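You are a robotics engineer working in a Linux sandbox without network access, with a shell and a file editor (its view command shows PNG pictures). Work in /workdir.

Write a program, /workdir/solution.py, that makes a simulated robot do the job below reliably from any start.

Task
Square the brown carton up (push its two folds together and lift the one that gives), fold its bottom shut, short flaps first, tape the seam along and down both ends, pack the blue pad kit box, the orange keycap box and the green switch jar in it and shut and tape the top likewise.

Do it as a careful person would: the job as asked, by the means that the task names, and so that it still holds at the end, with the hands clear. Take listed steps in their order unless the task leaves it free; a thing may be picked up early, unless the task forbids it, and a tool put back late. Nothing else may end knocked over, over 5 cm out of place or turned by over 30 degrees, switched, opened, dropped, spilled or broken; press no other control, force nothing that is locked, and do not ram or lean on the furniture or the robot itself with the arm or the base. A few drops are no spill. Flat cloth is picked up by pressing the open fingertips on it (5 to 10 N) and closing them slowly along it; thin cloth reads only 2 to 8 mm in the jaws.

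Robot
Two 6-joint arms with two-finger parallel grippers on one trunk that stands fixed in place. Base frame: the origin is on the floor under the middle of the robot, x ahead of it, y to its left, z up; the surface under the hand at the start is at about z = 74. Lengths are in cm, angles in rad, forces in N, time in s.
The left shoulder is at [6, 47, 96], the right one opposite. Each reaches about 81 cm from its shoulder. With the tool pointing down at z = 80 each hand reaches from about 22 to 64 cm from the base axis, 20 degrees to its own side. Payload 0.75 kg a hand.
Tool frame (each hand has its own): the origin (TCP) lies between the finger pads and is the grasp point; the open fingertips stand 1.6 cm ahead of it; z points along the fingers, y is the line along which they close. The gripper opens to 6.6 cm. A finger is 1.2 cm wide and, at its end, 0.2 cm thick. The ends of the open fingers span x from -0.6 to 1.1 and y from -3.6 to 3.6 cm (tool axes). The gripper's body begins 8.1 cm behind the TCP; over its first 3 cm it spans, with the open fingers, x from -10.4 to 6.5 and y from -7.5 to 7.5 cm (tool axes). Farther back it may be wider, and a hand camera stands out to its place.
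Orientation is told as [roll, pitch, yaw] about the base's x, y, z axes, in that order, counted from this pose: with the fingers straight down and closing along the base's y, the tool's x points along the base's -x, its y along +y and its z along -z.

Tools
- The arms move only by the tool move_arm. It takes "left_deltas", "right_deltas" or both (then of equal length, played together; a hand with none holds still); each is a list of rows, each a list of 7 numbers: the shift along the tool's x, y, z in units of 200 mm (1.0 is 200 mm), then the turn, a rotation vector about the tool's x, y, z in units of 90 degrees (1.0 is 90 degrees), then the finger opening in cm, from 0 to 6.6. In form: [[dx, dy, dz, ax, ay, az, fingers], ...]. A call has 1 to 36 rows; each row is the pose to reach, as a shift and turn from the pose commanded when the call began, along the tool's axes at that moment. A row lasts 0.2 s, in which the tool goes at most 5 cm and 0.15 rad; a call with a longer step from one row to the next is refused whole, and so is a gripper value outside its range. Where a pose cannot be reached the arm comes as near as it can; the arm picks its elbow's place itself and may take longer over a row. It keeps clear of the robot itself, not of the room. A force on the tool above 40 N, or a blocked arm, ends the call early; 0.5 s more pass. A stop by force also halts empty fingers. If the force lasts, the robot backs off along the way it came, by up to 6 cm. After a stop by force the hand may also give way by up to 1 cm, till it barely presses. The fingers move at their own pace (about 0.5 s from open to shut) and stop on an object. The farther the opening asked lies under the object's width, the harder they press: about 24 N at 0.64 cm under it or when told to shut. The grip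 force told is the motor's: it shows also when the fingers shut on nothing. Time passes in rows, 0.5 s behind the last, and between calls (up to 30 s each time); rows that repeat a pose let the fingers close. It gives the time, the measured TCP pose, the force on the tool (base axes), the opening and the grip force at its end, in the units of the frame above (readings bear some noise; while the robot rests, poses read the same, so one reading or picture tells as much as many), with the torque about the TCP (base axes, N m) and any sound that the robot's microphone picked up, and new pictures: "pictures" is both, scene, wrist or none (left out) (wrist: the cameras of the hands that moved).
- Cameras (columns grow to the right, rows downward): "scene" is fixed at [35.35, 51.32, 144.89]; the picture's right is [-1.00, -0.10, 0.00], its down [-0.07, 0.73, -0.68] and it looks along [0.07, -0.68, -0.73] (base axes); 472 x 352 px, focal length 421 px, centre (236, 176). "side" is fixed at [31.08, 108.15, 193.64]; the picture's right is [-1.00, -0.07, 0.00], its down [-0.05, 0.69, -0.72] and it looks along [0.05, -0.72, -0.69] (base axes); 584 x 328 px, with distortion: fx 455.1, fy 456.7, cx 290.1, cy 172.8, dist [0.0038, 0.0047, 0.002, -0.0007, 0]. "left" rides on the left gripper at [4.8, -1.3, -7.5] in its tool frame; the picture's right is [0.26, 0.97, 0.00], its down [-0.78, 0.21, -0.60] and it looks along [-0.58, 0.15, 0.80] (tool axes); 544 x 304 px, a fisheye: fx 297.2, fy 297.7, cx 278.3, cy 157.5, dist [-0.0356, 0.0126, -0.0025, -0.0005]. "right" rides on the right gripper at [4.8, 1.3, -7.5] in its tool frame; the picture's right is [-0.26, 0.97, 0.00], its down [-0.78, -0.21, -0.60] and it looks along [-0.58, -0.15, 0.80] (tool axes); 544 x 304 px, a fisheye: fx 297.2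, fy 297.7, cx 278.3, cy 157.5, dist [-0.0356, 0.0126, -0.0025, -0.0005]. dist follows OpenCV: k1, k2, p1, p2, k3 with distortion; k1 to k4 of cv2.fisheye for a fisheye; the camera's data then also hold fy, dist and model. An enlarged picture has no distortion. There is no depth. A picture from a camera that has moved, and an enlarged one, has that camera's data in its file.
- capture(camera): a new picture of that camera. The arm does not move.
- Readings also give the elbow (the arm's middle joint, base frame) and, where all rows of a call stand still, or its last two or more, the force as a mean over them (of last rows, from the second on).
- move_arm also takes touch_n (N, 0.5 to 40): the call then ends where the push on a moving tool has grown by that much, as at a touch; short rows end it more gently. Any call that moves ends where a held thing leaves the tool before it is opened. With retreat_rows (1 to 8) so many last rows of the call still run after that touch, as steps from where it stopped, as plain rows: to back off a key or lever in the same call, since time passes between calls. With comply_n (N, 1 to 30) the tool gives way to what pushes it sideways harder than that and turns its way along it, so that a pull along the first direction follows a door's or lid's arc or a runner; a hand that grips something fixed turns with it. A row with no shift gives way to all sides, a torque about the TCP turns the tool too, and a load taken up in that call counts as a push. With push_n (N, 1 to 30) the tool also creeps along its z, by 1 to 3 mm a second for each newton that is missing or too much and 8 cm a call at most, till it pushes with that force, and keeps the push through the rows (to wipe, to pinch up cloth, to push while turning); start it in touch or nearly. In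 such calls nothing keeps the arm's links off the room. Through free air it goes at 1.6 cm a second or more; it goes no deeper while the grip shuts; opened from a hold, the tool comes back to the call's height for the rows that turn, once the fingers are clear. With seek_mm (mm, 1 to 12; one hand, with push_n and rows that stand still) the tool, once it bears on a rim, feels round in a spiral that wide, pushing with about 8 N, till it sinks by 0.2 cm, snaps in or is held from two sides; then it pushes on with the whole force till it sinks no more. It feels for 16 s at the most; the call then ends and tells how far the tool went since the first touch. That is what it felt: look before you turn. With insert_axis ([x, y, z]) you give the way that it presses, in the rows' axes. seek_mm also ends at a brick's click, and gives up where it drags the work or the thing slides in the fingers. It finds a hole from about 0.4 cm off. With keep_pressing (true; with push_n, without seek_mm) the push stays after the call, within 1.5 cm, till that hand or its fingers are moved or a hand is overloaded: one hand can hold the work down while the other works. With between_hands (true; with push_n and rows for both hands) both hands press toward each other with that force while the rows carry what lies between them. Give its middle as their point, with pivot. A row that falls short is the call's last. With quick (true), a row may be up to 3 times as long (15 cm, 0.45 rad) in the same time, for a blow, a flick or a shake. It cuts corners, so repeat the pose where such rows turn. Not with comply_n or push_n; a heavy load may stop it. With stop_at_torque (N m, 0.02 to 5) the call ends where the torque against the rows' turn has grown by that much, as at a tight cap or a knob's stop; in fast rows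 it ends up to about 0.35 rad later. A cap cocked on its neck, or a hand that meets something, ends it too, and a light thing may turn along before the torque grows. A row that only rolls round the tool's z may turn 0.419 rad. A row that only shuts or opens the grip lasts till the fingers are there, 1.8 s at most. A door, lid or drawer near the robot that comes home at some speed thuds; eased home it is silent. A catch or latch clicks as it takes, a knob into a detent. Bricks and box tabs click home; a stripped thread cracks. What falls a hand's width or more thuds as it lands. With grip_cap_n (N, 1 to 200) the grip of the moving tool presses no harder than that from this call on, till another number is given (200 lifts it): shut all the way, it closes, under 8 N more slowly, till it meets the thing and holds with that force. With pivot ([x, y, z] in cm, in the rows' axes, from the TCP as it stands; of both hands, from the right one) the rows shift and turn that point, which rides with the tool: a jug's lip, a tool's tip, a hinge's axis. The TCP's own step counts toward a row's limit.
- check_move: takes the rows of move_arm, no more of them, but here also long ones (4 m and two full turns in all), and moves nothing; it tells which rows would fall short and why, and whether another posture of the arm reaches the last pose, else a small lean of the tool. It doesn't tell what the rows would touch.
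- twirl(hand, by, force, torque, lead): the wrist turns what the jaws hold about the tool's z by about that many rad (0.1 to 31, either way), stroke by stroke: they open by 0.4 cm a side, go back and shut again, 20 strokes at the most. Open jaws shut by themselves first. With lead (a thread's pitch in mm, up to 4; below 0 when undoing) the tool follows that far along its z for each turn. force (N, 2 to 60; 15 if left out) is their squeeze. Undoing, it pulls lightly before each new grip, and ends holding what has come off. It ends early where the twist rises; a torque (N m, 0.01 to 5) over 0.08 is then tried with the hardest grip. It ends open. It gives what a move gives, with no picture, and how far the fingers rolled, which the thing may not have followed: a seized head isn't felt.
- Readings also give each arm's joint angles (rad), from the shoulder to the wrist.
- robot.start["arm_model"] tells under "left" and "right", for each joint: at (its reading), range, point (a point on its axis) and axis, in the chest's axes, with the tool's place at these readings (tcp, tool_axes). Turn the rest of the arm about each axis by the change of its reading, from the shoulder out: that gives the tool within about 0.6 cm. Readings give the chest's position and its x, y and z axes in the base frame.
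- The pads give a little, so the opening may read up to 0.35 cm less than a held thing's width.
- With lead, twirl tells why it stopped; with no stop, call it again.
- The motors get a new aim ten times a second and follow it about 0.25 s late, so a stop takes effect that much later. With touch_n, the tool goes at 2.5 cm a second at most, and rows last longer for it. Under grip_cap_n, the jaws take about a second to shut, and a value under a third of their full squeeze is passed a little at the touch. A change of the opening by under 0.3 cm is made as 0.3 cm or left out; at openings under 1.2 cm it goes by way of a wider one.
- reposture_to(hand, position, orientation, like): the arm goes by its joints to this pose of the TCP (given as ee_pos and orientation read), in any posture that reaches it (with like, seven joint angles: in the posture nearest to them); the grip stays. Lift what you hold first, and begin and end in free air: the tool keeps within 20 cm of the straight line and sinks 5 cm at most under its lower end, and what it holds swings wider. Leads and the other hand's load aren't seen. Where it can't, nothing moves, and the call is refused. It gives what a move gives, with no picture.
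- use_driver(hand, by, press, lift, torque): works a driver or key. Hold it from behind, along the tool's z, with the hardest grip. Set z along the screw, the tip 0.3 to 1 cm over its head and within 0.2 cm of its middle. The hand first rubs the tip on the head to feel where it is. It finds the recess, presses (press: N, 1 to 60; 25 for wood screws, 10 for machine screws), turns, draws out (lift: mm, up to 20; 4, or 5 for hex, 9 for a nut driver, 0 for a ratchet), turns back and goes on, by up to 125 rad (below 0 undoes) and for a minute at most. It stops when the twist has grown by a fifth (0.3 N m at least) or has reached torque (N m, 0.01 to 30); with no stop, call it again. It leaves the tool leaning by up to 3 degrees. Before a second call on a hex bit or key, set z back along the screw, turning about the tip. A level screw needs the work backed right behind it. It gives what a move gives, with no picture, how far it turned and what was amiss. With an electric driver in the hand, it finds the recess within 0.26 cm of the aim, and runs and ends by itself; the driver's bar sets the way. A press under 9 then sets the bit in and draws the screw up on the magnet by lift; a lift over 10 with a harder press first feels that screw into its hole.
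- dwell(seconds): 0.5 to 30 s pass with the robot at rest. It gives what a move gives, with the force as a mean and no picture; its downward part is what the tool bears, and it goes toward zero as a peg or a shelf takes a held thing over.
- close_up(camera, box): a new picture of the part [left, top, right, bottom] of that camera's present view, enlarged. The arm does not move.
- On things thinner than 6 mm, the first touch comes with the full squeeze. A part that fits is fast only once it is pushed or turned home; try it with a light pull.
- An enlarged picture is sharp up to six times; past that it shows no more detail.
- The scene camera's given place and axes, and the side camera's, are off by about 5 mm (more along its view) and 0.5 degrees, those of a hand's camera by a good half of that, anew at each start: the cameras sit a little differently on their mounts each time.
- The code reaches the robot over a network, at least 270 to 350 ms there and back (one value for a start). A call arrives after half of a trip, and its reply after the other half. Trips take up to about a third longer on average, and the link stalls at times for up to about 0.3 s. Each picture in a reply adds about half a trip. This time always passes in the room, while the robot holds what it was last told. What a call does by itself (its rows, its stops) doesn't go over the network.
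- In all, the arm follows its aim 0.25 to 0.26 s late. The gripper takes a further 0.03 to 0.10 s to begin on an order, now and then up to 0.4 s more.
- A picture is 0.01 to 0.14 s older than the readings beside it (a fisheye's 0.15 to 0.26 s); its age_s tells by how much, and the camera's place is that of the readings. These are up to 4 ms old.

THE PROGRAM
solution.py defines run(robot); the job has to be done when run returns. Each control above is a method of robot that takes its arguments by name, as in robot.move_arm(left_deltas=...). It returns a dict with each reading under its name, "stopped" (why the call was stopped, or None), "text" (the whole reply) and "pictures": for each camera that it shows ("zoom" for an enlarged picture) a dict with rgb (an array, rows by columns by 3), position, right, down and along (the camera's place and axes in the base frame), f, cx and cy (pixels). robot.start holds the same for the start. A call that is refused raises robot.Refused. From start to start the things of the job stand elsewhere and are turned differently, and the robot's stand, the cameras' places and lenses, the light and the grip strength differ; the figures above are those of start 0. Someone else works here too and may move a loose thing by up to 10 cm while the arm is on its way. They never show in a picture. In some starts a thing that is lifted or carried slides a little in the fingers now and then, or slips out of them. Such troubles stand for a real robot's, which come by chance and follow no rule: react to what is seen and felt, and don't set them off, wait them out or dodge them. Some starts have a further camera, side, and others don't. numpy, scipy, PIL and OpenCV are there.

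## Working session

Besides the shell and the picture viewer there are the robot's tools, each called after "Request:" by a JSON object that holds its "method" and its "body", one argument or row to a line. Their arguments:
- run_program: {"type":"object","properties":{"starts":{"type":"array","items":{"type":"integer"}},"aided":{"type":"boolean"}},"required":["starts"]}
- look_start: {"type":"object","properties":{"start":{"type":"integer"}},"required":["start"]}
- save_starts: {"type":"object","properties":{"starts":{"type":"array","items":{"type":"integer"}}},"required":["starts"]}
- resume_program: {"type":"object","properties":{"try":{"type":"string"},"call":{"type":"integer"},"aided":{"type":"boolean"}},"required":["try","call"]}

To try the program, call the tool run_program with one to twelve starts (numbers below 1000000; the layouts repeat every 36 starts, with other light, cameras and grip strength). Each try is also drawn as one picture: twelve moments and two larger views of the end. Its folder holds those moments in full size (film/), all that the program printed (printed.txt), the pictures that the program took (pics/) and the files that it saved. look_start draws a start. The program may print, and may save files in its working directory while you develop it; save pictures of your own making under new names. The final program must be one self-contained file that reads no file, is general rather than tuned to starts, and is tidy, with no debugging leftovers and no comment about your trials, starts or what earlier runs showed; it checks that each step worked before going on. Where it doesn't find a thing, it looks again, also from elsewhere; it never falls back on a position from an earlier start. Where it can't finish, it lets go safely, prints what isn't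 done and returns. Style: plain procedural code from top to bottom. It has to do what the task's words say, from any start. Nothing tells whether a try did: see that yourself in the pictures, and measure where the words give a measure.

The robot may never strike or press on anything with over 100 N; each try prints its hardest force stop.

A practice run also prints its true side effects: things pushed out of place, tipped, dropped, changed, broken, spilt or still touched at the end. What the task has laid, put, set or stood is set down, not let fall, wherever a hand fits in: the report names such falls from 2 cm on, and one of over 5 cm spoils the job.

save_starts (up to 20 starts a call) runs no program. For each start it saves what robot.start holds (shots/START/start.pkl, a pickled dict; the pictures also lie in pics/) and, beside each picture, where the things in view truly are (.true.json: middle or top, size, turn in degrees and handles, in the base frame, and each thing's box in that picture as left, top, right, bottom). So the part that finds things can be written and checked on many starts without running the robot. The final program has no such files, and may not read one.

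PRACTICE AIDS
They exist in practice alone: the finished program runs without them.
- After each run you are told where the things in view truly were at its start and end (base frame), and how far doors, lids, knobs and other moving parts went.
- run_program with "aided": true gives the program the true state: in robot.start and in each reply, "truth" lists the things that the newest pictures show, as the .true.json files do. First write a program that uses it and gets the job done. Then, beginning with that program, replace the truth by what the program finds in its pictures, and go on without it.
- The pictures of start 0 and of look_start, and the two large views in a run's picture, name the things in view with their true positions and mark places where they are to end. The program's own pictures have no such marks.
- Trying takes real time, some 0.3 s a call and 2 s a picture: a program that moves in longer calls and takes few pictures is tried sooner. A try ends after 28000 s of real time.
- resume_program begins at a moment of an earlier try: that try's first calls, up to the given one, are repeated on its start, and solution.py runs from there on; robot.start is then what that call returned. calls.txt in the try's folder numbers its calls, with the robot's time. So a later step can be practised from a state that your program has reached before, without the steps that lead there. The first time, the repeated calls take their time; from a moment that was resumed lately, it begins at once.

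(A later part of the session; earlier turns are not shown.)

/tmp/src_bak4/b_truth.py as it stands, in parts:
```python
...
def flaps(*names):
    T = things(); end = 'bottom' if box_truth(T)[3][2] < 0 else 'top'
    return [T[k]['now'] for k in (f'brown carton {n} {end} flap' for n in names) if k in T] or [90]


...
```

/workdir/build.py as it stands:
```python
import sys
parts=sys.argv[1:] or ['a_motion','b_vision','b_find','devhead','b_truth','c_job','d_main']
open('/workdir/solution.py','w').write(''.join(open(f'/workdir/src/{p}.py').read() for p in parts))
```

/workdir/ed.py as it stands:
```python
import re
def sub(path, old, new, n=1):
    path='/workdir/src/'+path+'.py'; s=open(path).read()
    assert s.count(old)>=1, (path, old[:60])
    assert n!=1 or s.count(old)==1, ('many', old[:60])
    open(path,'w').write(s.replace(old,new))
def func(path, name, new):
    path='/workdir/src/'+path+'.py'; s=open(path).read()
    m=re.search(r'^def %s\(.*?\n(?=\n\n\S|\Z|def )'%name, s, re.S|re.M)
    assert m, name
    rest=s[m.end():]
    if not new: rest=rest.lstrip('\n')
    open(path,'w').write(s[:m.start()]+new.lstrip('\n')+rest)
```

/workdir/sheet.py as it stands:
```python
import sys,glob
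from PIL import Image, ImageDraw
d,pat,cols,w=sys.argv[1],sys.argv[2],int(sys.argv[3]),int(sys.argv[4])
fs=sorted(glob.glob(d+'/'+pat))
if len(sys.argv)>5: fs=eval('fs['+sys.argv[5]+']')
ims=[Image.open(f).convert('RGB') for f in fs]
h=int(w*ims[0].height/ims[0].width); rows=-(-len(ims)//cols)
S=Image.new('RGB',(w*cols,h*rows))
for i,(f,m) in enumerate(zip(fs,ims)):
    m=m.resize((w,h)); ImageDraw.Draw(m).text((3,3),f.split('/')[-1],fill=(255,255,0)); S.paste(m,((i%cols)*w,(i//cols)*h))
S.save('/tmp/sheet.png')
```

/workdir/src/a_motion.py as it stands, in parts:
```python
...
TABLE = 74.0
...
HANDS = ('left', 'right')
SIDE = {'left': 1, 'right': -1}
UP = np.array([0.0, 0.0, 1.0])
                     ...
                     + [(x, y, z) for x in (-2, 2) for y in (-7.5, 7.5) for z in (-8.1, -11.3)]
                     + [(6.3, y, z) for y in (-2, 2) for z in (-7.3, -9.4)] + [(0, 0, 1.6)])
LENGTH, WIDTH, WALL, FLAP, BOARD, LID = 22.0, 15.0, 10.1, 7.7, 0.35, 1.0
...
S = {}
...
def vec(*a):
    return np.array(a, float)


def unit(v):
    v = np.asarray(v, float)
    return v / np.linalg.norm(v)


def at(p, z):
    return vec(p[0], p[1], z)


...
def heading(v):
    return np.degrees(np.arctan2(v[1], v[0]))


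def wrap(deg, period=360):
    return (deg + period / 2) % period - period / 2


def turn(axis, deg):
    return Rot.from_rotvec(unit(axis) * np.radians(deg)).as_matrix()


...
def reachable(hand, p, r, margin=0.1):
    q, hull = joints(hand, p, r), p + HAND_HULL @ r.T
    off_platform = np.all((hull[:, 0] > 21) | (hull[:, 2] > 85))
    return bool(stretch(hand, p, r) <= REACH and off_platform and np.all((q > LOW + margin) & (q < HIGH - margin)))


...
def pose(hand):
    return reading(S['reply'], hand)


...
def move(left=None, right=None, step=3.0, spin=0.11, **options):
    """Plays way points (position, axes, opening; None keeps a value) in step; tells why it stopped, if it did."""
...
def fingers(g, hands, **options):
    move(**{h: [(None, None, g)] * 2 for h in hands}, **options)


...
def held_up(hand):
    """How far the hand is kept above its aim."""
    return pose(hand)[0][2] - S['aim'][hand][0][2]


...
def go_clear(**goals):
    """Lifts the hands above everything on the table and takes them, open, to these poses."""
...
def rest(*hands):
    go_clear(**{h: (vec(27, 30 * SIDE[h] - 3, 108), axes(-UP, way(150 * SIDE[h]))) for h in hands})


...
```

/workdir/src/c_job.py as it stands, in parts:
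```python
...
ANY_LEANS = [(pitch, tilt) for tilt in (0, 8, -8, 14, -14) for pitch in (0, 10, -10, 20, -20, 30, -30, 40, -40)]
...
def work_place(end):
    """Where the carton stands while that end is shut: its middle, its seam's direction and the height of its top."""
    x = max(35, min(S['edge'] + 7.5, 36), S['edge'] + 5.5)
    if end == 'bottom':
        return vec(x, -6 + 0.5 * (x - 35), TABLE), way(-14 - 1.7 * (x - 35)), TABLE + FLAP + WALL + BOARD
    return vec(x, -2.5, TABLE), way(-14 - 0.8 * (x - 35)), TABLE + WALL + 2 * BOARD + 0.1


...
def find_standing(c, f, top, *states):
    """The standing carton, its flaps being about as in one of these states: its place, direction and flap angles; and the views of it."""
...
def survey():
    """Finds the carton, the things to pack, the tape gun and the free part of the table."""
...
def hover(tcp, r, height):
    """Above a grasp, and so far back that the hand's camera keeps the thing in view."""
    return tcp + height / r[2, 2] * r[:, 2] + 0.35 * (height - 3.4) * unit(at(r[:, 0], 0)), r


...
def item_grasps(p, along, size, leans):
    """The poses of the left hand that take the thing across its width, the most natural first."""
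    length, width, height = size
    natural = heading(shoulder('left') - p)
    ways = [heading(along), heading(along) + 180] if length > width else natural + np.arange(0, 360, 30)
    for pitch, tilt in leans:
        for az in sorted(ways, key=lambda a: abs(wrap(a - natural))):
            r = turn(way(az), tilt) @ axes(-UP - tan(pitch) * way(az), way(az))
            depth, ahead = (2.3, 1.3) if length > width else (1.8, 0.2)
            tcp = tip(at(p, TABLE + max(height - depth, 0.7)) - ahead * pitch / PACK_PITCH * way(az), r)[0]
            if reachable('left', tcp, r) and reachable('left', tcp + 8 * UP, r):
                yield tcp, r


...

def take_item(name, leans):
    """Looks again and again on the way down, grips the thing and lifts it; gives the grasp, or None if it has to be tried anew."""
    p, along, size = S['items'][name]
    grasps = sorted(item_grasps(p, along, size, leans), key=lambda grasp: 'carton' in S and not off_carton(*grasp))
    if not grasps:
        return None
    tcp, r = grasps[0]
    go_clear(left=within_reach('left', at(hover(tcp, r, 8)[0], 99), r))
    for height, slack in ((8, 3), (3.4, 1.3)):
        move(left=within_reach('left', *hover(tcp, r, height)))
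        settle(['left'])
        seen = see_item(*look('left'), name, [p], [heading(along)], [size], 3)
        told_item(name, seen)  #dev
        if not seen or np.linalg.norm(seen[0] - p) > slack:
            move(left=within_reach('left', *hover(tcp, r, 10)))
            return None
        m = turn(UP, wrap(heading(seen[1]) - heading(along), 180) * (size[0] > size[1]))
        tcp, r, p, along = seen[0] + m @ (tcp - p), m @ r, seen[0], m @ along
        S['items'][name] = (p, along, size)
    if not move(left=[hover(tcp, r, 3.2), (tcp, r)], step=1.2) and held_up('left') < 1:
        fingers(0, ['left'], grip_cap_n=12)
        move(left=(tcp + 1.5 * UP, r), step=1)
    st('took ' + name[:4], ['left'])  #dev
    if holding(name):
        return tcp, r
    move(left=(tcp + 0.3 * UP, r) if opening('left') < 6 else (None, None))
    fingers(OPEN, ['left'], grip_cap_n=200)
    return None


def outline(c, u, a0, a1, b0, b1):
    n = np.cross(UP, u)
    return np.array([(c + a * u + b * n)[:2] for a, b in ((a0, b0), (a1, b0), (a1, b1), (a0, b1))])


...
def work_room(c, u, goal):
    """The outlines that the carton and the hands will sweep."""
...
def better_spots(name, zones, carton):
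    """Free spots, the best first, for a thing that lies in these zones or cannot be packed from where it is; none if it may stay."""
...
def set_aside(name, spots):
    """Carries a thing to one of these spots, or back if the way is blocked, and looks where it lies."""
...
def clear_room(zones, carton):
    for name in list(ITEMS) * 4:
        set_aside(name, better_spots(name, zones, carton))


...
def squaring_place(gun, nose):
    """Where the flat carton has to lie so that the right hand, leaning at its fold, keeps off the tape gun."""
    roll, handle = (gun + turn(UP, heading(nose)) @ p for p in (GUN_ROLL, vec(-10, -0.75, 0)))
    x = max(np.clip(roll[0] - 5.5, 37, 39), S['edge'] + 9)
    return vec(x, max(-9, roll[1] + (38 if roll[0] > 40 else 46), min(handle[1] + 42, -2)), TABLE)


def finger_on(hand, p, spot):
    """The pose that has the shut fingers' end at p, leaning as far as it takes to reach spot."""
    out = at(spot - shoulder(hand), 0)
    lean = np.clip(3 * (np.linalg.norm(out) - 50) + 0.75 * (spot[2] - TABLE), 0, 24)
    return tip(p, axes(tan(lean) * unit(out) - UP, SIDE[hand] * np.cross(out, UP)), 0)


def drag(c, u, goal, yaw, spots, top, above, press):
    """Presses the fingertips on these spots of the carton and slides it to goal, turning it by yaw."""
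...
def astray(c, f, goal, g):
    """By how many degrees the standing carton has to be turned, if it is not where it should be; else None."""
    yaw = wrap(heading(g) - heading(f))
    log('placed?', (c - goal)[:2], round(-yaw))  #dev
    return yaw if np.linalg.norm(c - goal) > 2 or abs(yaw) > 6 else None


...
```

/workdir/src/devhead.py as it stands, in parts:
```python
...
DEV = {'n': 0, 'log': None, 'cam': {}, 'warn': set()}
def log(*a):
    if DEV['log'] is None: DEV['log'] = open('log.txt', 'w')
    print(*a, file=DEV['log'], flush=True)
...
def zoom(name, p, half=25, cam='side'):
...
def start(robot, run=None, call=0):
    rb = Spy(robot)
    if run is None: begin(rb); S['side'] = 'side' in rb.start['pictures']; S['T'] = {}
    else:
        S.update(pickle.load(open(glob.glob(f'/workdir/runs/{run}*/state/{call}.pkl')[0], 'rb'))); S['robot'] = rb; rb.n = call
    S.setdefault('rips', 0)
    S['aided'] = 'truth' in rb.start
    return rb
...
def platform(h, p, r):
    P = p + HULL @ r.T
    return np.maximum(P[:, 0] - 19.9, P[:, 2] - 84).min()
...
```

```bash
cd /workdir; sed -n 720,1100p src/c_job.py
```

```text
def tip_gun(c, nose, side):
    """Takes the gun that stands on edge by its handle and tips it over onto its plate."""
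    tcp, r = lying_gun(np.r_[c[:2], heading(nose)], side)[5].mean(0) + 0.6 * UP, gun_path(c, nose)[0][1]
    path = grip_gun(c, nose, side, [within_reach('right', tcp + a / 25 * UP, turn(nose, -a * sin(side)) @ r) for a in (0, 25, 50)])
    if path:
        fingers(0, ['right'], grip_cap_n=200)
        move(right=path[1:], step=1.5)
        st('tipped', ['right'])  #dev
    release_gun()


def turn_gun_over(c, nose):
    """Lifts the gun by its handle's end until it hangs, stands it on its nose and lays it down on its plate."""
    tcp, r = gun_path(c + turn(UP, heading(nose)) @ vec(-5.2, 3.5, 0), nose)[0]
    path = grip_gun(c, nose, 180, [within_reach('right', tcp + 14 * (a / 90) ** 2 * nose + 28 * sin(a) * UP, r) for a in range(0, 91, 15)])
    foot, r = vec(max(52, S['edge'] + 22), S['home'][0][1], TABLE), axes(-UP, way(180))
    if path and not move(right=path[1:], step=1.5):
        fingers(0, ['right'], grip_cap_n=200)
        travel(right=within_reach('right', foot + vec(2.9, 0, 30), r))
        st('hanging', ['right'])  #dev
    if holding_gun():
        bear_down(['right'], 0.8, 9)
        st('on nose', ['right'])  #dev
        arm = vec(2.9, 0, pose('right')[0][2] - TABLE)
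        move(right=[within_reach('right', foot + arm, r)] * 4, grip_cap_n=10)
        move(right=[within_reach('right', foot + turn(way(90), -a) @ arm + max(a - 50, 0) / 7 * way(0), r) for a in range(10, 91, 10)], step=1.2)
        st('laid', ['right'])  #dev
        S['lies'] = (foot - 10 * way(0), way(0), 0)
    release_gun()


def lift_gun(c, nose):
    """Lifts the gun's handle in a loose grip, so that it swings against the hand, and then holds it tight."""
    path = grip_gun(c, nose, 0, gun_path(c, nose))
    if path:
        move(right=path[1:], step=1.5)
    fingers(0 if holding_gun() else 5, ['right'], grip_cap_n=200)
    st('gun up', ['right'])  #dev
    if holding_gun():
        move(right=within_reach('right', at(path[-1][0], 102), path[-1][1]))
    gun = axes(vec(cos(GUN_STOP), 0, -sin(GUN_STOP)), vec(sin(GUN_STOP), 0, cos(GUN_STOP))).T
    S['gun'] = (gun @ (GUN_ROLLER - GUN_GRIP + 0.5 * way(0)), gun)


def take_gun():
    """Picks the gun up, after laying it on its plate if it has fallen otherwise. Its home follows half way where someone has moved it."""
    last = S['lies'][0]
    c, nose, side = find_gun()
    if np.linalg.norm(c - last) > 4:
        S['home'] = (S['home'][0] + (c - last) / 2, S['home'][1])
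    for tries in range(9):
        grip = at(c, TABLE + 3) - (10.5 if side else 5.3) * nose
        awkward = grip[0] < 27 + 4 * max(nose[0], 0) or stretch('right', grip, DOWN_AXES) > REACH
        if awkward and side % 180 == 0 and tries % 3 < 2:
            drag(c, nose, c + 10 * unit(vec(48, -47, TABLE) - c), 0, {'right': vec(2.5, 0, 0)}, TABLE + 5.7, 6, 0.4)
        elif side == 180:
            turn_gun_over(c, nose)
        elif side:
            tip_gun(c, nose, side)
        else:
            lift_gun(c, nose)
        if holding_gun():
            return
        c, nose, side = find_gun()
    raise Failed('the tape gun is not picked up')


def lay_gun():
    """Lowers the gun, nearly level, onto its nose and lays down its handle, which turns in the fingers."""
    c, nose, _ = S['lies'] = (*S['home'], 0)
    path = gun_path(c - 1.2 * nose, nose)
    above = within_reach('right', at(path[-1][0], 102), path[-1][1])
    if travel(right=above) and holding_gun():
        reposture('right', *above)
    need(gap(pose('right'), above)[0] < 3 or not holding_gun(), 'the tape gun is not put back')
    for point in path[::-1]:
        gun_state('  lay') if DEV.get('gun') else None  #dev
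        if holding_gun():
            move(right=point, step=1.5)
    release_gun()


def return_gun():
    """Puts the gun back, anew if it has slipped and come to lie elsewhere."""
    for last in (False, False, True):
        if holding_gun():
            lay_gun()
        (c, nose, side), (home, direction) = find_gun(), S['home']
        log('   gun off home', (c - home)[:2], round(wrap(heading(nose) - heading(direction))))  #dev
        if last or (np.linalg.norm(c - home) < 3.5 and nose @ direction > cos(20) and not side):
            return
        take_gun()


def sight_side(c, f, top):
    """The left camera sees the held gun and the carton from the side, until the roller is where it is thought to be. Tells whether it is."""
    l = np.cross(UP, f)
    for ahead in (2, 4, 0, 6, 3):
        go_clear(left=look_pose('left', at(c, top + 14) + ahead * f + 32 * l, at(c, top + 3) + 10 * f))
        settle(['right'])
        (p, r), (roller, gun) = pose('right'), S['gun']
        view, known = onto_side(*look('left'), standing(S['carton']))
        (seen, seen_axes), share = see_from_side(view, p + r @ roller, r @ gun, f)
        told_held(f'side {known:.2f}', seen, seen_axes, share, c, f, top)  #dev
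        if known > 0.5 and share > 0.45:
            S['gun'] = (r.T @ (seen - p), r.T @ seen_axes)
            roll((c, f, top), [(15, 1.5, 18)], 1)
            if np.linalg.norm(np.cross(seen - p - r @ roller, l)) < 1.2:
                return True
    return False


def sight_front(c, f, top, widest, bias=(0, 0)):
    """The left camera sees the held gun along the seam: that tells how far it is off the seam and tilted."""
    l, (p, r), (roller, gun) = np.cross(UP, f), pose('right'), S['gun']
    view = onto_seam(*look('left'), c, f, top)
    seen, seen_axes = see_from_front(view, p + r @ roller, r @ gun, f, np.arange(-widest, widest + 1.0))
    told_held('front', seen, seen_axes, 0, c, f, top)  #dev
    r, tilt = S['aim']['right'][1], np.degrees(np.arcsin(seen_axes[2, 2])) - bias[1]
    S['gun'] = (roller + r.T @ l * ((seen - c) @ l - bias[0]), r.T @ turn(f, -tilt) @ r @ gun)


def hold_seam(c, f, top):
    """The left hand's open fingers, sighted astride the gap, press both long flaps shut near the robot; tells whether neither has got between them."""
    l, r, flaps = np.cross(UP, f), axes(tan(25) * f - UP, -f), S['carton'][6:8]
    spot = at(c, top) + max(-6.5, (S['edge'] + 1.5 - c[0]) / f[0]) * f
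    travel(left=tip(spot + 9 * UP, r, OPEN))
    settle(['left'])
    if min(flaps) < 80:
        error = hand_error(*look('left'), standing(S['carton']), l)
        log('     hand error', error, flaps)  #dev
        spot, r = spot - (error[3:] @ l) * l, r @ turn(vec(1, 0, 0), -error[0])
    astride = spot + FLAP / 2 * (sin(flaps[1]) - sin(flaps[0])) * l
    move(left=tip(astride + 7.5 * UP, r, OPEN), step=1)
    settle(['left'])
    move(left=[tip(astride + 4 * UP, r, OPEN), tip(spot + UP + 0.2 * l, r, OPEN), tip(spot - 0.6 * UP + 0.3 * l, r, 4)], step=1)
    move(left=tip(spot - 1.5 * UP + 0.3 * l, r, 4), step=0.5)
    st('hold', ['left']); DEV.get('zoom') and (note('hold'), shot('hold', 'left'))  #dev
    return held_up('left') < 2.3


def hold_beside(c, f, top):
    """The left hand makes way for the gun and, leaning in from the left, presses its shut fingers on the flap."""
    l = np.cross(UP, f)
    r, spot = axes(tan(10) * f - l - UP, -f), at(c, top) + 2 * f + 6 * l
    way_there = vec((-8, 2, 4), (0, 1, 3), (0, 0, 1), (0, 0.4, -1.1)) @ np.array([f, l, UP])
    move(left=[shifted('left', 3.5 * UP)] + [tip(spot + p, r, 0) for p in way_there], step=1.5)


def roll(place, steps, step):
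    return move(right=[gun_pose(*place, *s) for s in steps], step=step, spin=0.05)


def rub_far_wall(place):
    """Rolls down and up the far wall, harder and to either side until the tape has been heard to run."""
    start = S['rips']
    for a, across in ((8.7, 0.8), (8, 0.8), (7.6, -0.2), (7.2, 1.9)):
        roll(place, [(14.5, -1.5, 7, across)], 1)
        before = S['rips']  #dev
        roll(place, [(a, -1.5, 7, across)], 0.5)
        pressed = S['rips']  #dev
        roll(place, [(a, -5.8, 7, across)], 0.3)
        gun_note('wall', *place); down = S['rips']  #dev
        roll(place, [(a, -0.5, 7, across)], 0.3)
        log('     rips', a, across, pressed - before, down - pressed, S['rips'] - down)  #dev
        if S['rips'] - start > 2 or not holding_gun():
            break


def climb_corner(place):
    """Rolls over the far corner; tells whether the roller rests on top."""
    for a, h in ((9.9, 2.3), (9.0, 3.4), (8.0, 4.5)):
        roll(place, [(a + 0.1, h - 1.2, 12, 0.3), (a + 0.4, h, 12), (a, h - 0.4, 12), (a, -0.8, 12), (min(a, 8.5) - 0.3, -1.0, 10)], 0.25)
        gun_note('on', *place)  #dev
        if roller_at(*place)[0] < 11.5 and roller_at(*place)[1] > 0:
            return holding_gun()
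    return False


def roll_along(place, end):
    """Rolls along the seam to this station; tells whether the roller got there on top."""
    roll(place, [(min(roller_at(*place)[0], 8.5) - 0.2, -1.0, 10), (end, -1.0, 10)], 0.5)
    gun_note('along', *place)  #dev
    a, h = roller_at(*place)
    return holding_gun() and a < end + 3.5 and h > -0.3


def lay_strip(place, line):
    """With the flaps held shut: sights the gun onto the seam and rolls it up the far wall and along the top."""
    for widest in (6, 3):
        settle(['right'])
        sight_front(*place, widest)
        roll(place, [(15, 1.5, 18)], 1)
    gun_note('hover', *place); mark('hover')  #dev
    rub_far_wall(line)
    if holding_gun() and climb_corner(line):
        sight_front(*place, 4, (-0.2, -2))
        if roll_along(line, 2.5):
            hold_beside(*place)
            roll_along(line, -9)


def tape(c, f, top, across):
    """Brings the gun in from the right, sights it, lays one strip and takes it away again."""
    l = np.cross(UP, f)
    place, line = (c, f, top), (c + across * l, f, top)
    p, r = gun_pose(*place, 15.5, 2.5, 18)
    outside = (at(p - 26 * l - 3 * f, 106), r)
    travel(right=outside)
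    move(right=[(p - 14 * l, r), (p, r)])
    if holding_gun() and sight_side(*place):
        if hold_seam(*place):
            lay_strip(place, line)
        move(left=[shifted('left', -4 * S['aim']['left'][1][:, 2]), shifted('left', 5 * l + 8 * UP)], step=1)
        mark('taped')  #dev
    a, h = roller_at(*place)
    rise = 3 * f if a > 11.5 else max(6.5 - h, 0) * UP
    move(right=[shifted('right', rise), shifted('right', rise - 12 * l)], step=2)
    travel(right=outside)


def untaped(c, f, top, views):
    """Looks at both ends of the carton too, and names the stretches that lack tape."""
    l, x = np.cross(UP, f), np.r_[S['carton'][:4], SHUT, S['carton'][8]]
    go_clear(left=look_pose('left', at(c, top + 12) - 22 * f + 17 * l, at(c, top - 2) - 10 * f),
             right=look_pose('right', at(c, top + 13) + 19 * f - 19 * l, at(c, top - 2) + 10 * f))
    close = [onto_carton(view, standing(x)) for view in look(*HANDS)]
    marks = tape_marks(close, x)
    marks[1] = np.convolve(tape_marks(views[:2] + close, x)[1], (0.5, 0.5), 'valid')
    log('   marks', ' | '.join(' '.join('%d' % (100 * v) for v in m) for m in marks))  #dev
    return [name for name, mark in zip(('far end', 'seam', 'near end'), marks) if mark.min() < 0.07]


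def tape_end(end, c, f, top, flaps):
    """Lays a strip from either end, turning the carton round in between, and more as long as a stretch has not stuck; gives the carton's place."""
    missing, states, strips = ['seam'], [flaps], 0
    for across in (0, 0, 0.4, -0.4, 0, 0.4, -0.4, 0):
        if 'near end' in missing and ('far end' not in missing or strips > 1):
            f, strips = -f, 0
        c, f = slide_in_place(end, c, f, states)
        mark('ready')  #dev
        rest('left')
        take_gun()
        tape(c, f, top, across)
        return_gun()
        c, f, flaps, views = find_standing(c, f, top, *([SHUT, CREASED] if 'seam' in missing else [SHUT]))
        shut = min(flaps[2:]) > 80
        strips += shut
        missing, states = (untaped(c, f, top, views), [SHUT]) if shut else (['seam'], [flaps])
        note('closed', True, 14); log('missing', missing); mark('closed')  #dev
        if not missing:
            break
    need(shut, f'the {end} is not taped')
    S['flaws'] += [f"the {end}'s {name} is not wholly taped" for name in missing]
    return c, f


# ---------------------------------------------------------------- shutting an end, turning the carton over

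def astray(c, f, goal, g):
    """By how many degrees the standing carton has to be turned, if it is not where it should be; else None."""
    yaw = wrap(heading(g) - heading(f))
    log('placed?', (c - goal)[:2], round(-yaw))  #dev
    return yaw if np.linalg.norm(c - goal) > 2 or abs(yaw) > 6 else None


def slide_in_place(end, c, f, states):
    """Slides and turns the carton, its upper flaps folded, by two fingertips at opposite corners; gives where it then stands."""
    goal, g, top = work_place(end)
    for _ in range(7):
        yaw = astray(c, f, goal, g)
        if yaw is None:
            break
        steps = 1 + abs(yaw) // 66
        to = goal if steps == 1 else vec(max(goal[0], S['edge'] + 10), goal[1], TABLE)
        corner = max((vec(i, j, 0) for i in (-7.5, 7.5) for j in (-5, 5)), key=lambda p: (turn(UP, heading(f) + yaw / steps / 2) @ p)[1])
        need(np.linalg.norm(c - goal) < 14, 'the carton has got out of reach')
        drag(c, f, to, yaw / steps + np.clip(yaw, -3, 3), {h: SIDE[h] * corner for h in HANDS}, top, 9, 0.6)
        c, f, *_ = find_standing(to, turn(UP, yaw / steps) @ f, top, *states)
    return c, f


def stand_ready(end, c, f, flaps):
    """Sees that the open carton stands on its work place."""
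    goal, g, top = work_place(end)
    for _ in range(3):
        yaw = astray(c, f, goal, g)
        if yaw is None:
            break
        turned = turn(UP, np.clip(yaw, -40, 40)) @ f
        shift_carton(c, f, top, goal, turned)
        c, f, flaps, _ = find_standing(goal, turned, top, UPRIGHT)
    return c, f, top, flaps


def erect(c, u, goal):
    """Squares the carton and stands it bottom up on its work place, anew if it has fallen over."""
    for last in (False, False, True):
        c, u, angle = square(c, u, goal)
        rest('left')
        stand_up(c, u, angle)
        mark('standing')  #dev
        try:
            return stand_ready('bottom', *find_standing(*work_place('bottom'), UPRIGHT)[:3])
        except Failed:
            need(not last, 'the carton is not stood up')
            u = None


def shut_end(end, c, f, top, flaps):
    """Folds the upper flaps, short ones first; gives the carton's place and flap angles."""
    packed = end == 'top'
    most, least_rest = ({'left': 133, 'right': 149}, vec(70, 80)) if packed else (both(155), vec(83, 83))
    for _ in range(3):
        fold_shorts(c, f, top, flaps[:2], most)
        c, f, flaps, _ = find_standing(c, f, top, np.r_[85, 85, flaps[2:]])
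        mark('shorts')  #dev
        if all(flaps[:2] > least_rest):
            break
    need(min(flaps[:2]) > 65, f'the short {end} flaps are not folded')
    for _ in range(4):
        if max(flaps[2:]) > max(min(flaps[2:]) + 15, 22) or max(flaps[2:]) > 36:
            fold_last_long(c, f, top, flaps[2:])
        elif packed or min(flaps[:2]) < 80:
            fold_longs_in_turn(c, f, top, flaps[2:])
        else:
            fold_longs(c, f, top, flaps[2:])
        c, f, flaps, _ = find_standing(c, f, top, np.r_[np.minimum(flaps[:2], 89), 50, 50])
        mark('longs')  #dev
        if min(flaps[2:]) > 36:
            break
    need(min(flaps[2:]) > 33, f'the long {end} flaps are not folded')
    return c, f, top, flaps


def flip(c, f):
    """Takes the carton firmly between the fingertips of both hands by its long walls and turns it over."""
    grip = FLAP + 2.3
    height = WALL + FLAP + BOARD - grip
    place, g, _ = work_place('top')
    place, g = vec(max(place[0], S['edge'] + 9.5), place[1] - 0.3, TABLE), turn(UP, 2) @ g
    via = vec(max(37.5, place[0]), -4, TABLE)

    def hands(p, z, f, out, roll):
        l = np.cross(UP, f)
        return {h: tip(at(p, TABLE + z) + SIDE[h] * (WIDTH / 2 + BOARD + out) * l, turn(l, roll + FLIP_ROLL[h]) @ axes(-SIDE[h] * l, -f), 3) for h in HANDS}

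    def play(steps, step):
        path = [hands(*s) for s in steps]
        return move(**{h: [p[h] for p in path] for h in HANDS}, step=step, spin=0.09)

    travel(**hands(c, 22, f, 4, 0))
    play([(c, grip, f, 2.5, 0)], 2)
    settle()
    play([(c, grip, f, -1.2, 0)], 0.5)
    kept_apart = sum(SIDE[h] * (pose(h)[0] - S['aim'][h][0]) @ np.cross(UP, f) for h in HANDS)
    out = -1.2 - max(3.3 - kept_apart, 0) / 2
    play([(c, grip, f, out, 0)], 0.5)
    st('squeeze'); note('squeeze')  #dev
    play([(c, grip + 2, f, out, 0)] + [(via, 21, way(-12), out, a) for a in range(0, 181, 30)] + [(place, height + 4, g, out, 180)], 1.5)
    st('turned'); note('turned')  #dev
    bear_down(HANDS, 0.4, 4.5)
    st('down'); note('down')  #dev
    height = np.mean([pose(h)[0][2] for h in HANDS]) - TABLE
    play([(place, height, g, 2.5, 180), (place, 24, g, 4, 180)], 2)


def turn_over(c, f):
    """Turns the carton until its taped end no longer shows; gives its place and flap angles."""
    for _ in range(3):
        flip(*slide_in_place('bottom', c, f, [SHUT]))
        c, f, flaps, views = find_standing(*work_place('top'), UPRIGHT)
        log('   still taped?', np.median(tape_marks(views[:2], np.r_[S['carton'][:4], SHUT, 0])[1]))  #dev
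        if np.median(tape_marks(views[:2], np.r_[S['carton'][:4], SHUT, 0])[1]) < 0.25:
            return c, f, flaps
        c, f, *_ = find_standing(c, f, work_place('bottom')[2], SHUT)
    raise Failed('the carton is not turned over')
```

```bash
cd /workdir; ls runs/089_start191 | head; sed -n 40,140p runs/089_start191/calls.txt | cut -c1-170; ls runs/089_start191/pics | head -80
```

```text
calls.txt
film
film.png
pics
printed.txt
solution.py
40 69.0 s reposture_to
41 70.8 s move_arm
42 71.2 s capture
43 72.8 s move_arm
44 73.1 s capture
45 75.1 s move_arm
46 77.5 s move_arm
47 79.0 s move_arm
48 80.8 s move_arm
49 85.3 s move_arm
50 86.6 s move_arm
51 88.6 s move_arm
52 90.2 s move_arm
53 91.9 s move_arm
54 94.0 s move_arm
55 96.0 s move_arm
56 97.1 s reposture_to
57 97.4 s capture
58 99.5 s move_arm
59 102.8 s move_arm
60 103.8 s reposture_to
61 105.7 s move_arm
62 106.1 s capture
63 107.6 s move_arm
64 107.9 s capture
65 109.3 s move_arm
66 110.4 s move_arm
67 111.6 s move_arm
68 114.1 s move_arm
69 117.3 s move_arm
70 118.4 s reposture_to
71 118.7 s capture
72 120.8 s move_arm
73 124.1 s move_arm
74 125.2 s reposture_to
75 127.0 s move_arm
76 128.1 s move_arm
77 129.1 s move_arm
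78 130.2 s move_arm
79 130.5 s capture
80 132.1 s move_arm
81 132.4 s capture
82 133.8 s move_arm
83 134.9 s move_arm
84 136.1 s move_arm
85 138.6 s move_arm
86 141.9 s move_arm
87 142.9 s reposture_to
88 143.3 s capture
89 145.3 s move_arm
90 148.6 s move_arm
91 149.7 s reposture_to
92 151.5 s move_arm
93 152.6 s move_arm
94 153.6 s move_arm
95 154.7 s move_arm
96 155.0 s capture
97 156.6 s move_arm
98 156.9 s capture
99 158.3 s move_arm
100 159.3 s move_arm
101 160.6 s move_arm
102 163.1 s move_arm
103 166.3 s move_arm
104 167.4 s reposture_to
105 167.8 s capture
106 169.2 s move_arm
107 171.2 s move_arm
108 172.3 s reposture_to
109 173.4 s reposture_to
110 173.7 s capture
111 174.3 s capture
112 174.9 s capture
113 183.7 s move_arm
114 185.2 s move_arm
115 186.3 s move_arm
116 187.3 s move_arm
117 189.8 s move_arm
118 190.9 s move_arm
119 191.9 s move_arm
120 193.0 s move_arm
121 194.0 s move_arm
122 195.1 s move_arm
123 196.1 s move_arm
124 197.2 s move_arm
125 199.4 s move_arm
126 200.7 s move_arm
127 202.4 s move_arm
128 204.6 s move_arm
129 209.1 s move_arm
130 210.2 s reposture_to
131 211.2 s reposture_to
132 211.6 s capture
133 212.2 s capture
134 212.8 s capture
135 220.7 s move_arm
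136 221.8 s move_arm
137 224.0 s move_arm
138 225.1 s move_arm
139 226.1 s move_arm
140 227.1 s move_arm
000_left.json
000_left.png
000_right.json
000_right.png
000_scene.json
000_scene.png
000_side.json
000_side.png
008_left.json
008_left.png
009_right.json
009_right.png
010_scene.json
010_scene.png
015_left.json
015_left.png
016_right.json
016_right.png
021_left.json
021_left.png
022_right.json
022_right.png
034_left.json
034_left.png
039_left.json
039_left.png
045_left.json
045_left.png
051_left.json
051_left.png
053_left.json
053_left.png
071_left.json
071_left.png
077_left.json
077_left.png
079_left.json
079_left.png
088_left.json
088_left.png
097_left.json
097_left.png
100_left.json
100_left.png
108_left.json
108_left.png
117_left.json
117_left.png
119_left.json
119_left.png
128_left.json
128_left.png
133_left.json
133_left.png
134_right.json
134_right.png
135_scene.json
135_scene.png
158_left.json
158_left.png
159_right.json
159_right.png
160_scene.json
160_scene.png
195_left.json
195_left.png
196_right.json
196_right.png
197_scene.json
197_scene.png
218_left.json
218_left.png
219_right.json
219_right.png
220_scene.json
220_scene.png
255_left.json
255_left.png
256_right.json
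256_right.png
```

```bash
cd /workdir; cat > src/t_x.py <<'EOF'


def run(robot):
    robot.start['pictures'] = {h: robot.capture(camera=h)['pictures'][h] for h in HANDS + ('side',)}
    start(robot)
    DEV['zoom'] = 1
    try:
        c, u = survey()
        goal = squaring_place(*S['home'])
        rest('right')
        name = 'blue pad kit box'
        log(S['items'][name])
        p, along, size = S['items'][name]
        for g in list(item_grasps(p, along, size, ANY_LEANS))[:3]:
            log('grasp', g[0], g[1][:, 2], g[1][:, 0], platform('left', *g))
        _st = st
        def st2(name='', hands=HANDS):
            _st(name, hands); zoom('took', pose('left')[0], 22); zoom('took', pose('left')[0], 22, 'scene')
        globals()['st'] = st2
        set_aside(name, better_spots(name, work_room(c, u, goal), outline(c, u, -11, 26, -13, 13)))
        log('END', S['flaws'])
    except Exception as trouble:
        import traceback; log('FAILED', trouble if isinstance(trouble, Failed) else traceback.format_exc()[-900:])
EOF
python3 build.py a_motion b_vision b_find devhead b_truth c_job t_x; ls runs | tail -3
```

```text
094_start199
095_start202
096_start199
```

Request:
{"method": "resume_program", "body": {
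  "try": "089_start191",
  "call": 71,
  "aided": true
}}

```text
start 191: the program ran to its end; ended at 191 s after 57 calls; force stops 0; side effects: none; picture: runs/097_start191/film.png
truly, at the start (base frame, cm): brown carton middle [40.8, -8.8, 74.2], turned -103.0 degrees; blue pad kit box middle [26.4, 14.6, 75.9], turned -97.0 degrees; brown carton inside top [36.5, -7.8, 81.8], turned -103.0 degrees; orange keycap box middle [36.5, 20.3, 75.3], turned -96.0 degrees; green switch jar middle [49.9, 14.7, 76.2], turned -107.0 degrees; brown carton back wall middle [37.5, -23.5, 75.1], turned to 178.0 degrees (shut 90.0, open 0.0); brown carton back bottom flap middle [28.8, -21.5, 75.1], turned to 0.0 degrees (shut 90.0, open 0.0); brown carton back top flap middle [46.2, -25.4, 75.1], turned to 0.0 degrees (shut 90.0, open 0.0); brown carton left wall middle [41.6, -5.4, 74.8], turned to 2.0 degrees (shut 90.0, open 0.0); brown carton front bottom flap middle [32.1, -6.9, 74.2], turned to 0.0 degrees (shut 90.0, open 0.0); brown carton front top flap middle [49.5, -10.8, 74.2], turned to 0.0 degrees (shut 90.0, open 0.0); brown carton left bottom flap middle [33.3, -3.5, 74.8], turned to 0.0 degrees (shut 90.0, open 0.0); brown carton left top flap middle [49.9, -7.3, 74.8], turned to 0.0 degrees (shut 90.0, open 0.0); leaflet middle [66.8, -2.7, 87.3], turned -85.0 degrees; red tape gun middle [50.4, -50.0, 76.9], turned -13.0 degrees; green plug middle [38.4, 43.5, 74.5], turned -90.0 degrees
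truly, at the end (base frame, cm): brown carton middle [40.8, -8.8, 74.2], turned -103.0 degrees; blue pad kit box middle [22.4, 10.3, 75.9], turned -97.0 degrees; brown carton inside top [36.5, -7.8, 81.8], turned -103.0 degrees; orange keycap box middle [37.2, 25.4, 75.3], turned 6.0 degrees; green switch jar middle [49.9, 14.7, 76.2], turned -107.0 degrees; brown carton back bottom flap middle [28.8, -21.5, 75.1], turned to 0.0 degrees (shut 90.0, open 0.0); brown carton back wall middle [37.5, -23.5, 75.1], turned to 178.0 degrees (shut 90.0, open 0.0); brown carton left bottom flap middle [33.3, -3.5, 74.8], turned to 0.0 degrees (shut 90.0, open 0.0); brown carton front bottom flap middle [32.1, -6.9, 74.2], turned to 0.0 degrees (shut 90.0, open 0.0); brown carton back top flap middle [46.2, -25.4, 75.1], turned to 0.0 degrees (shut 90.0, open 0.0); brown carton left wall middle [41.6, -5.4, 74.8], turned to 2.0 degrees (shut 90.0, open 0.0); green plug middle [38.4, 43.5, 74.5], turned -90.0 degrees; red tape gun middle [50.4, -50.0, 76.9], turned -13.0 degrees; green cable middle [28.8, 48.5, 74.3]
truly, parts that move: brown carton back wall turns from 90 (shut) to 0 (open) degrees: 178 at the start, 178 to 178 on the way, 178 at the end; brown carton back bottom flap turns from 90 (shut) to 0 (open) degrees: 0 at the start, 0 to 0 on the way, 0 at the end; brown carton back top flap turns from 90 (shut) to 0 (open) degrees: 0 at the start, 0 to 0 on the way, 0 at the end; brown carton left wall turns from 90 (shut) to 0 (open) degrees: 2 at the start, 2 to 2 on the way, 2 at the end; brown carton front bottom flap turns from 90 (shut) to 0 (open) degrees: 0 at the start, 0 to 0 on the way, 0 at the end; brown carton front top flap turns from 90 (shut) to 0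 (open) degrees: 0 at the start, 0 to 0 on the way, 0 at the end; brown carton left bottom flap turns from 90 (shut) to 0 (open) degrees: 0 at the start, 0 to 0 on the way, 0 at the end; brown carton left top flap turns from 90 (shut) to 0 (open) degrees: 0 at the start, 0 to 0 on the way, 0 at the end
```

```bash
cd /workdir; cat runs/097_start191/log.txt; ls runs/097_start191/*.png; python3 sheet.py runs/097_start191 's*.png' 2 700
```

```text
  #1 tube [  41.2   -8.9 -102.3    3.9] share 0.90
       err [ 0.4 -0.1  0.3  1.9] w [ 1.  -0.2 -0. ]
  #3 blue  (array([23.1, 10.3]), 83, 5.4) err [0.7 0. ] 0
  #3 orang (array([37.8, 25.7]), 7, 4.8) err [0.6 0.3] 1
  #3 green (array([50. , 15.7]), 0, 5.0) err [0.1 1. ] 0
  #3 gun (array([ 50. , -49.3]), -12, 0) None
edge 17.3 19
(array([23.1, 10.3, 74. ]), array([0.1, 1. , 0. ]), (13.0, 5.4, 3.8))
grasp [23.   9.9 77.1] [ 0.  0. -1.] [0.1 1.  0. ] 1.1999999999999886
grasp [23.2  9.9 77.1] [-0.1  0.  -1. ] [ 0.1  1.  -0. ] 2.1493985239937246
grasp [23.2  9.4 77.1] [-0.2 -0.2 -1. ] [ 0.1  1.  -0.2] 1.7283346794126402
  #4 blue  (array([22.6, 10.5]), 80, 5.4) err [0.2 0.2] -3
  TEXT 38 left hand out of reach, approached as far as the arm can: row 2 (row 2: the arm would meet the robot's body; short by 0.8 cm and 0.0 rad)
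  #5 blue  (array([22.6, 10.3]), 80, 5.4) err [0.2 0. ] -3
  TEXT 42 left hand out of reach, approached as far as the arm can: row 1 (row 1: the arm would meet the robot's body; short by 0.9 cm and 0.017 rad)
  took blue l p=[22.6 10.2 81.4] err=[0. 0. 0.] F=[-3.  6.  2.] o=6.6 g=0.0
  #6 blue  (array([23.2, 10.7]), 83, 5.4) err [0.8 0.4] 0
END []
runs/097_start191/film.png
runs/097_start191/s01_took.png
runs/097_start191/s02_took.png
```

View /tmp/sheet.png

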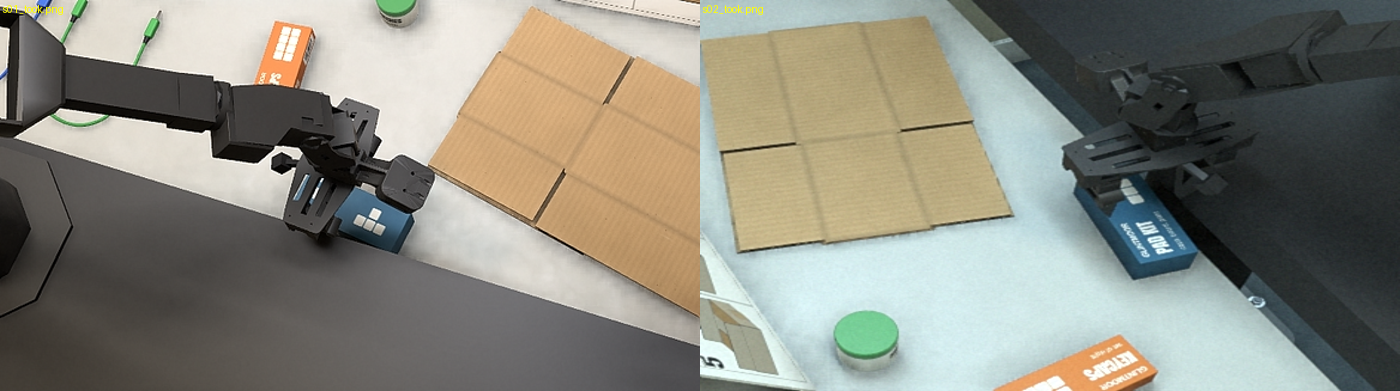

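```bash
cd /workdir; cp -r src /tmp/src_bak14; cat > /tmp/e1.py <<'EOF'
from ed import *
sub('a_motion', "for z in (-7.3, -9.4)] + [(0, 0, 1.6)])", "for z in (-7.3, -9.4)] + [(0, 0, 1.6)])")
sub('c_job', """            if reachable('left', tcp, r) and reachable('left', tcp + 8 * UP, r):
                yield tcp, r""", """            if reachable('left', tcp, r) and reachable('left', tcp + 8 * UP, r) and tcp[0] - 5 * abs(r[0, 1]) > 19.5:
                yield tcp, r""")
sub('c_job', """def take_item(name, leans):""", """def pull_free(name):
    \"\"\"Drags a thing that the open hand cannot get at toward the middle of the table's left side.\"\"\"
    p, along, size = S['items'][name]
    toward = unit(vec(36, 22, TABLE) - p)
    log('pull free', name[:4], p[:2])  #dev
    go_clear(left=finger_on('left', at(p, 98), p)[:2])
    drag(p, along, p + 6 * toward, 0, {'left': -turn(UP, -heading(along)) @ toward}, TABLE + size[2], 5, 0.35)


def take_item(name, leans):""")
sub('c_job', """    if not grasps:
        return None
    tcp, r = grasps[0]""", """    if not grasps:
        return pull_free(name)
    tcp, r = grasps[0]""")
sub('c_job', """    if not move(left=[hover(tcp, r, 3.2), (tcp, r)], step=1.2) and held_up('left') < 1:
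        fingers(0, ['left'], grip_cap_n=12)""", """    stopped = move(left=[hover(tcp, r, 3.2), (tcp, r)], step=1.2)
    if stopped == 'out of reach':
        return pull_free(name)
    if not stopped and held_up('left') < 1:
        fingers(0, ['left'], grip_cap_n=12)""")
sub('c_job', """    for _ in range(4):
        if max(flaps[2:]) >""", """    for _ in range(5):
        if max(flaps[2:]) >""")
sub('c_job', """    goal, g, top = work_place(end)
    for _ in range(7):
        yaw = astray(c, f, goal, g)""", """    (goal, g, top), extra = work_place(end), 3
    for _ in range(8):
        yaw = astray(c, f, goal, g)""")
sub('c_job', """        drag(c, f, to, yaw / steps + np.clip(yaw, -3, 3), {h: SIDE[h] * corner for h in HANDS}, top, 9, 0.6)
        c, f, *_ = find_standing(to, turn(UP, yaw / steps) @ f, top, *states)
""", """        drag(c, f, to, yaw / steps + np.clip(yaw, -extra, extra), {h: SIDE[h] * corner for h in HANDS}, top, 9, 0.6)
        before, (c, f, *_) = f, find_standing(to, turn(UP, yaw / steps) @ f, top, *states)
        extra = extra + 4 if abs(wrap(heading(f) - heading(before))) < abs(yaw / steps) / 3 else 3
""")
EOF
PYTHONPATH=. python3 /tmp/e1.py; cat > src/t_x.py <<'EOF'


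def run(robot):
    robot.start['pictures'] = {h: robot.capture(camera=h)['pictures'][h] for h in HANDS + ('side',)}
    start(robot)
    DEV['zoom'] = 1
    try:
        c, u = survey()
        goal = squaring_place(*S['home'])
        rest('right')
        _st = st
        def st2(name='', hands=HANDS):
            _st(name, hands); zoom(name, pose('left')[0], 18, 'scene')
        globals()['st'] = st2
        clear_room(work_room(c, u, goal), outline(c, u, -11, 26, -13, 13))
        log('END', S['flaws'])
    except Exception as trouble:
        import traceback; log('FAILED', trouble if isinstance(trouble, Failed) else traceback.format_exc()[-900:])
EOF
python3 build.py a_motion b_vision b_find devhead b_truth c_job t_x
```

```text
(no output)
```

Request:
{"method": "resume_program", "body": {
  "try": "089_start191",
  "call": 71,
  "aided": true
}}

```text
start 191: the program ran to its end; ended at 241 s after 90 calls; force stops 0; side effects: none; picture: runs/098_start191/film.png
truly, at the start (base frame, cm): brown carton middle [40.8, -8.8, 74.2], turned -103.0 degrees; blue pad kit box middle [26.4, 14.6, 75.9], turned -97.0 degrees; brown carton inside top [36.5, -7.8, 81.8], turned -103.0 degrees; orange keycap box middle [36.5, 20.3, 75.3], turned -96.0 degrees; green switch jar middle [49.9, 14.7, 76.2], turned -107.0 degrees; brown carton back wall middle [37.5, -23.5, 75.1], turned to 178.0 degrees (shut 90.0, open 0.0); brown carton back bottom flap middle [28.8, -21.5, 75.1], turned to 0.0 degrees (shut 90.0, open 0.0); brown carton back top flap middle [46.2, -25.4, 75.1], turned to 0.0 degrees (shut 90.0, open 0.0); brown carton left wall middle [41.6, -5.4, 74.8], turned to 2.0 degrees (shut 90.0, open 0.0); brown carton front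 bottom flap middle [32.1, -6.9, 74.2], turned to 0.0 degrees (shut 90.0, open 0.0); brown carton front top flap middle [49.5, -10.8, 74.2], turned to 0.0 degrees (shut 90.0, open 0.0); brown carton left bottom flap middle [33.3, -3.5, 74.8], turned to 0.0 degrees (shut 90.0, open 0.0); brown carton left top flap middle [49.9, -7.3, 74.8], turned to 0.0 degrees (shut 90.0, open 0.0); leaflet middle [66.8, -2.7, 87.3], turned -85.0 degrees; red tape gun middle [50.4, -50.0, 76.9], turned -13.0 degrees; green plug middle [38.4, 43.5, 74.5], turned -90.0 degrees
truly, at the end (base frame, cm): brown carton middle [40.8, -8.8, 74.2], turned -103.0 degrees; blue pad kit box middle [33.3, 35.3, 75.9], turned 4.0 degrees; brown carton inside top [36.5, -7.8, 81.8], turned -103.0 degrees; orange keycap box middle [37.2, 25.4, 75.3], turned 6.0 degrees; green switch jar middle [49.9, 14.7, 76.2], turned -107.0 degrees; green cable middle [28.8, 48.5, 74.3]; green plug middle [38.4, 43.5, 74.5], turned -90.0 degrees; brown carton back bottom flap middle [28.8, -21.5, 75.1], turned to 0.0 degrees (shut 90.0, open 0.0); green plug middle [38.4, 53.5, 74.5], turned -90.0 degrees; brown carton back wall middle [37.5, -23.5, 75.1], turned to 178.0 degrees (shut 90.0, open 0.0); blue plug middle [38.1, 58.2, 74.4], turned -90.0 degrees; brown carton back top flap middle [46.2, -25.4, 75.1], turned to 0.0 degrees (shut 90.0, open 0.0); second keyboard half middle [49.8, 48.7, 76.1], turned -90.0 degrees; blue cable middle [27.6, 67.7, 74.2]; brown carton front bottom flap middle [32.1, -6.9, 74.2], turned to 0.0 degrees (shut 90.0, open 0.0); red tape gun middle [50.4, -50.0, 76.9], turned -13.0 degrees
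truly, parts that move: brown carton back wall turns from 90 (shut) to 0 (open) degrees: 178 at the start, 178 to 178 on the way, 178 at the end; brown carton back bottom flap turns from 90 (shut) to 0 (open) degrees: 0 at the start, 0 to 0 on the way, 0 at the end; brown carton back top flap turns from 90 (shut) to 0 (open) degrees: 0 at the start, 0 to 0 on the way, 0 at the end; brown carton left wall turns from 90 (shut) to 0 (open) degrees: 2 at the start, 2 to 2 on the way, 2 at the end; brown carton front bottom flap turns from 90 (shut) to 0 (open) degrees: 0 at the start, 0 to 0 on the way, 0 at the end; brown carton front top flap turns from 90 (shut) to 0 (open) degrees: 0 at the start, 0 to 0 on the way, 0 at the end; brown carton left bottom flap turns from 90 (shut) to 0 (open) degrees: 0 at the start, 0 to 0 on the way, 0 at the end; brown carton left top flap turns from 90 (shut) to 0 (open) degrees: 0 at the start, 0 to 0 on the way, 0 at the end
```

```bash
cd /workdir; cat runs/098_start191/log.txt; python3 sheet.py runs/098_start191 's*.png' 3 500
```

```text
  #1 tube [  41.1   -8.8 -102.5    3.4] share 0.91
       err [ 0.3 -0.   0.1  1.4] w [ 1.  -0.2 -0. ]
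  #3 blue  (array([22.9, 10.4]), 83, 5.4) err [0.5 0.1] 0
  #3 orang (array([37.8, 25.6]), 6, 4.8) err [0.6 0.2] 0
  #3 green (array([49.9, 15.7]), 0, 5.0) err [0. 1.] 0
  #3 gun (array([ 50.1, -49.2]), -12, 0) None
edge 17.3 19
pull free blue [22.9 10.4]
  press l p=[22.6  9.7 79.3] err=[ 0.1 -0.2  0.8] F=[-2. -1. 12.] o=0.0 g=24.7
  dragged l p=[26.7 12.9 79.3] err=[-0.3 -0.9  0.8] F=[ 0. -9.  5.] o=0.0 g=25.3
  #4 blue  (array([27.7, 14.5]), 83, 5.4) err [0.8 0.2] 0
  #5 blue  (array([27.1, 14.3]), 81, 5.4) err [0.2 0. ] -2
  #6 blue  (array([27.1, 14. ]), 81, 5.4) err [ 0.2 -0.3] -2
  took blue l p=[26.9 14.  77.8] err=[-0.1  0.4 -0.8] F=[ 0. -2. -8.] o=5.41 g=9.5
aside blue [27.1 14. ] [33.4 35. ]
  #7 blue  (array([33.3, 36.5]), 4, 5.4) err [-0.   1.2] 0
END []
```

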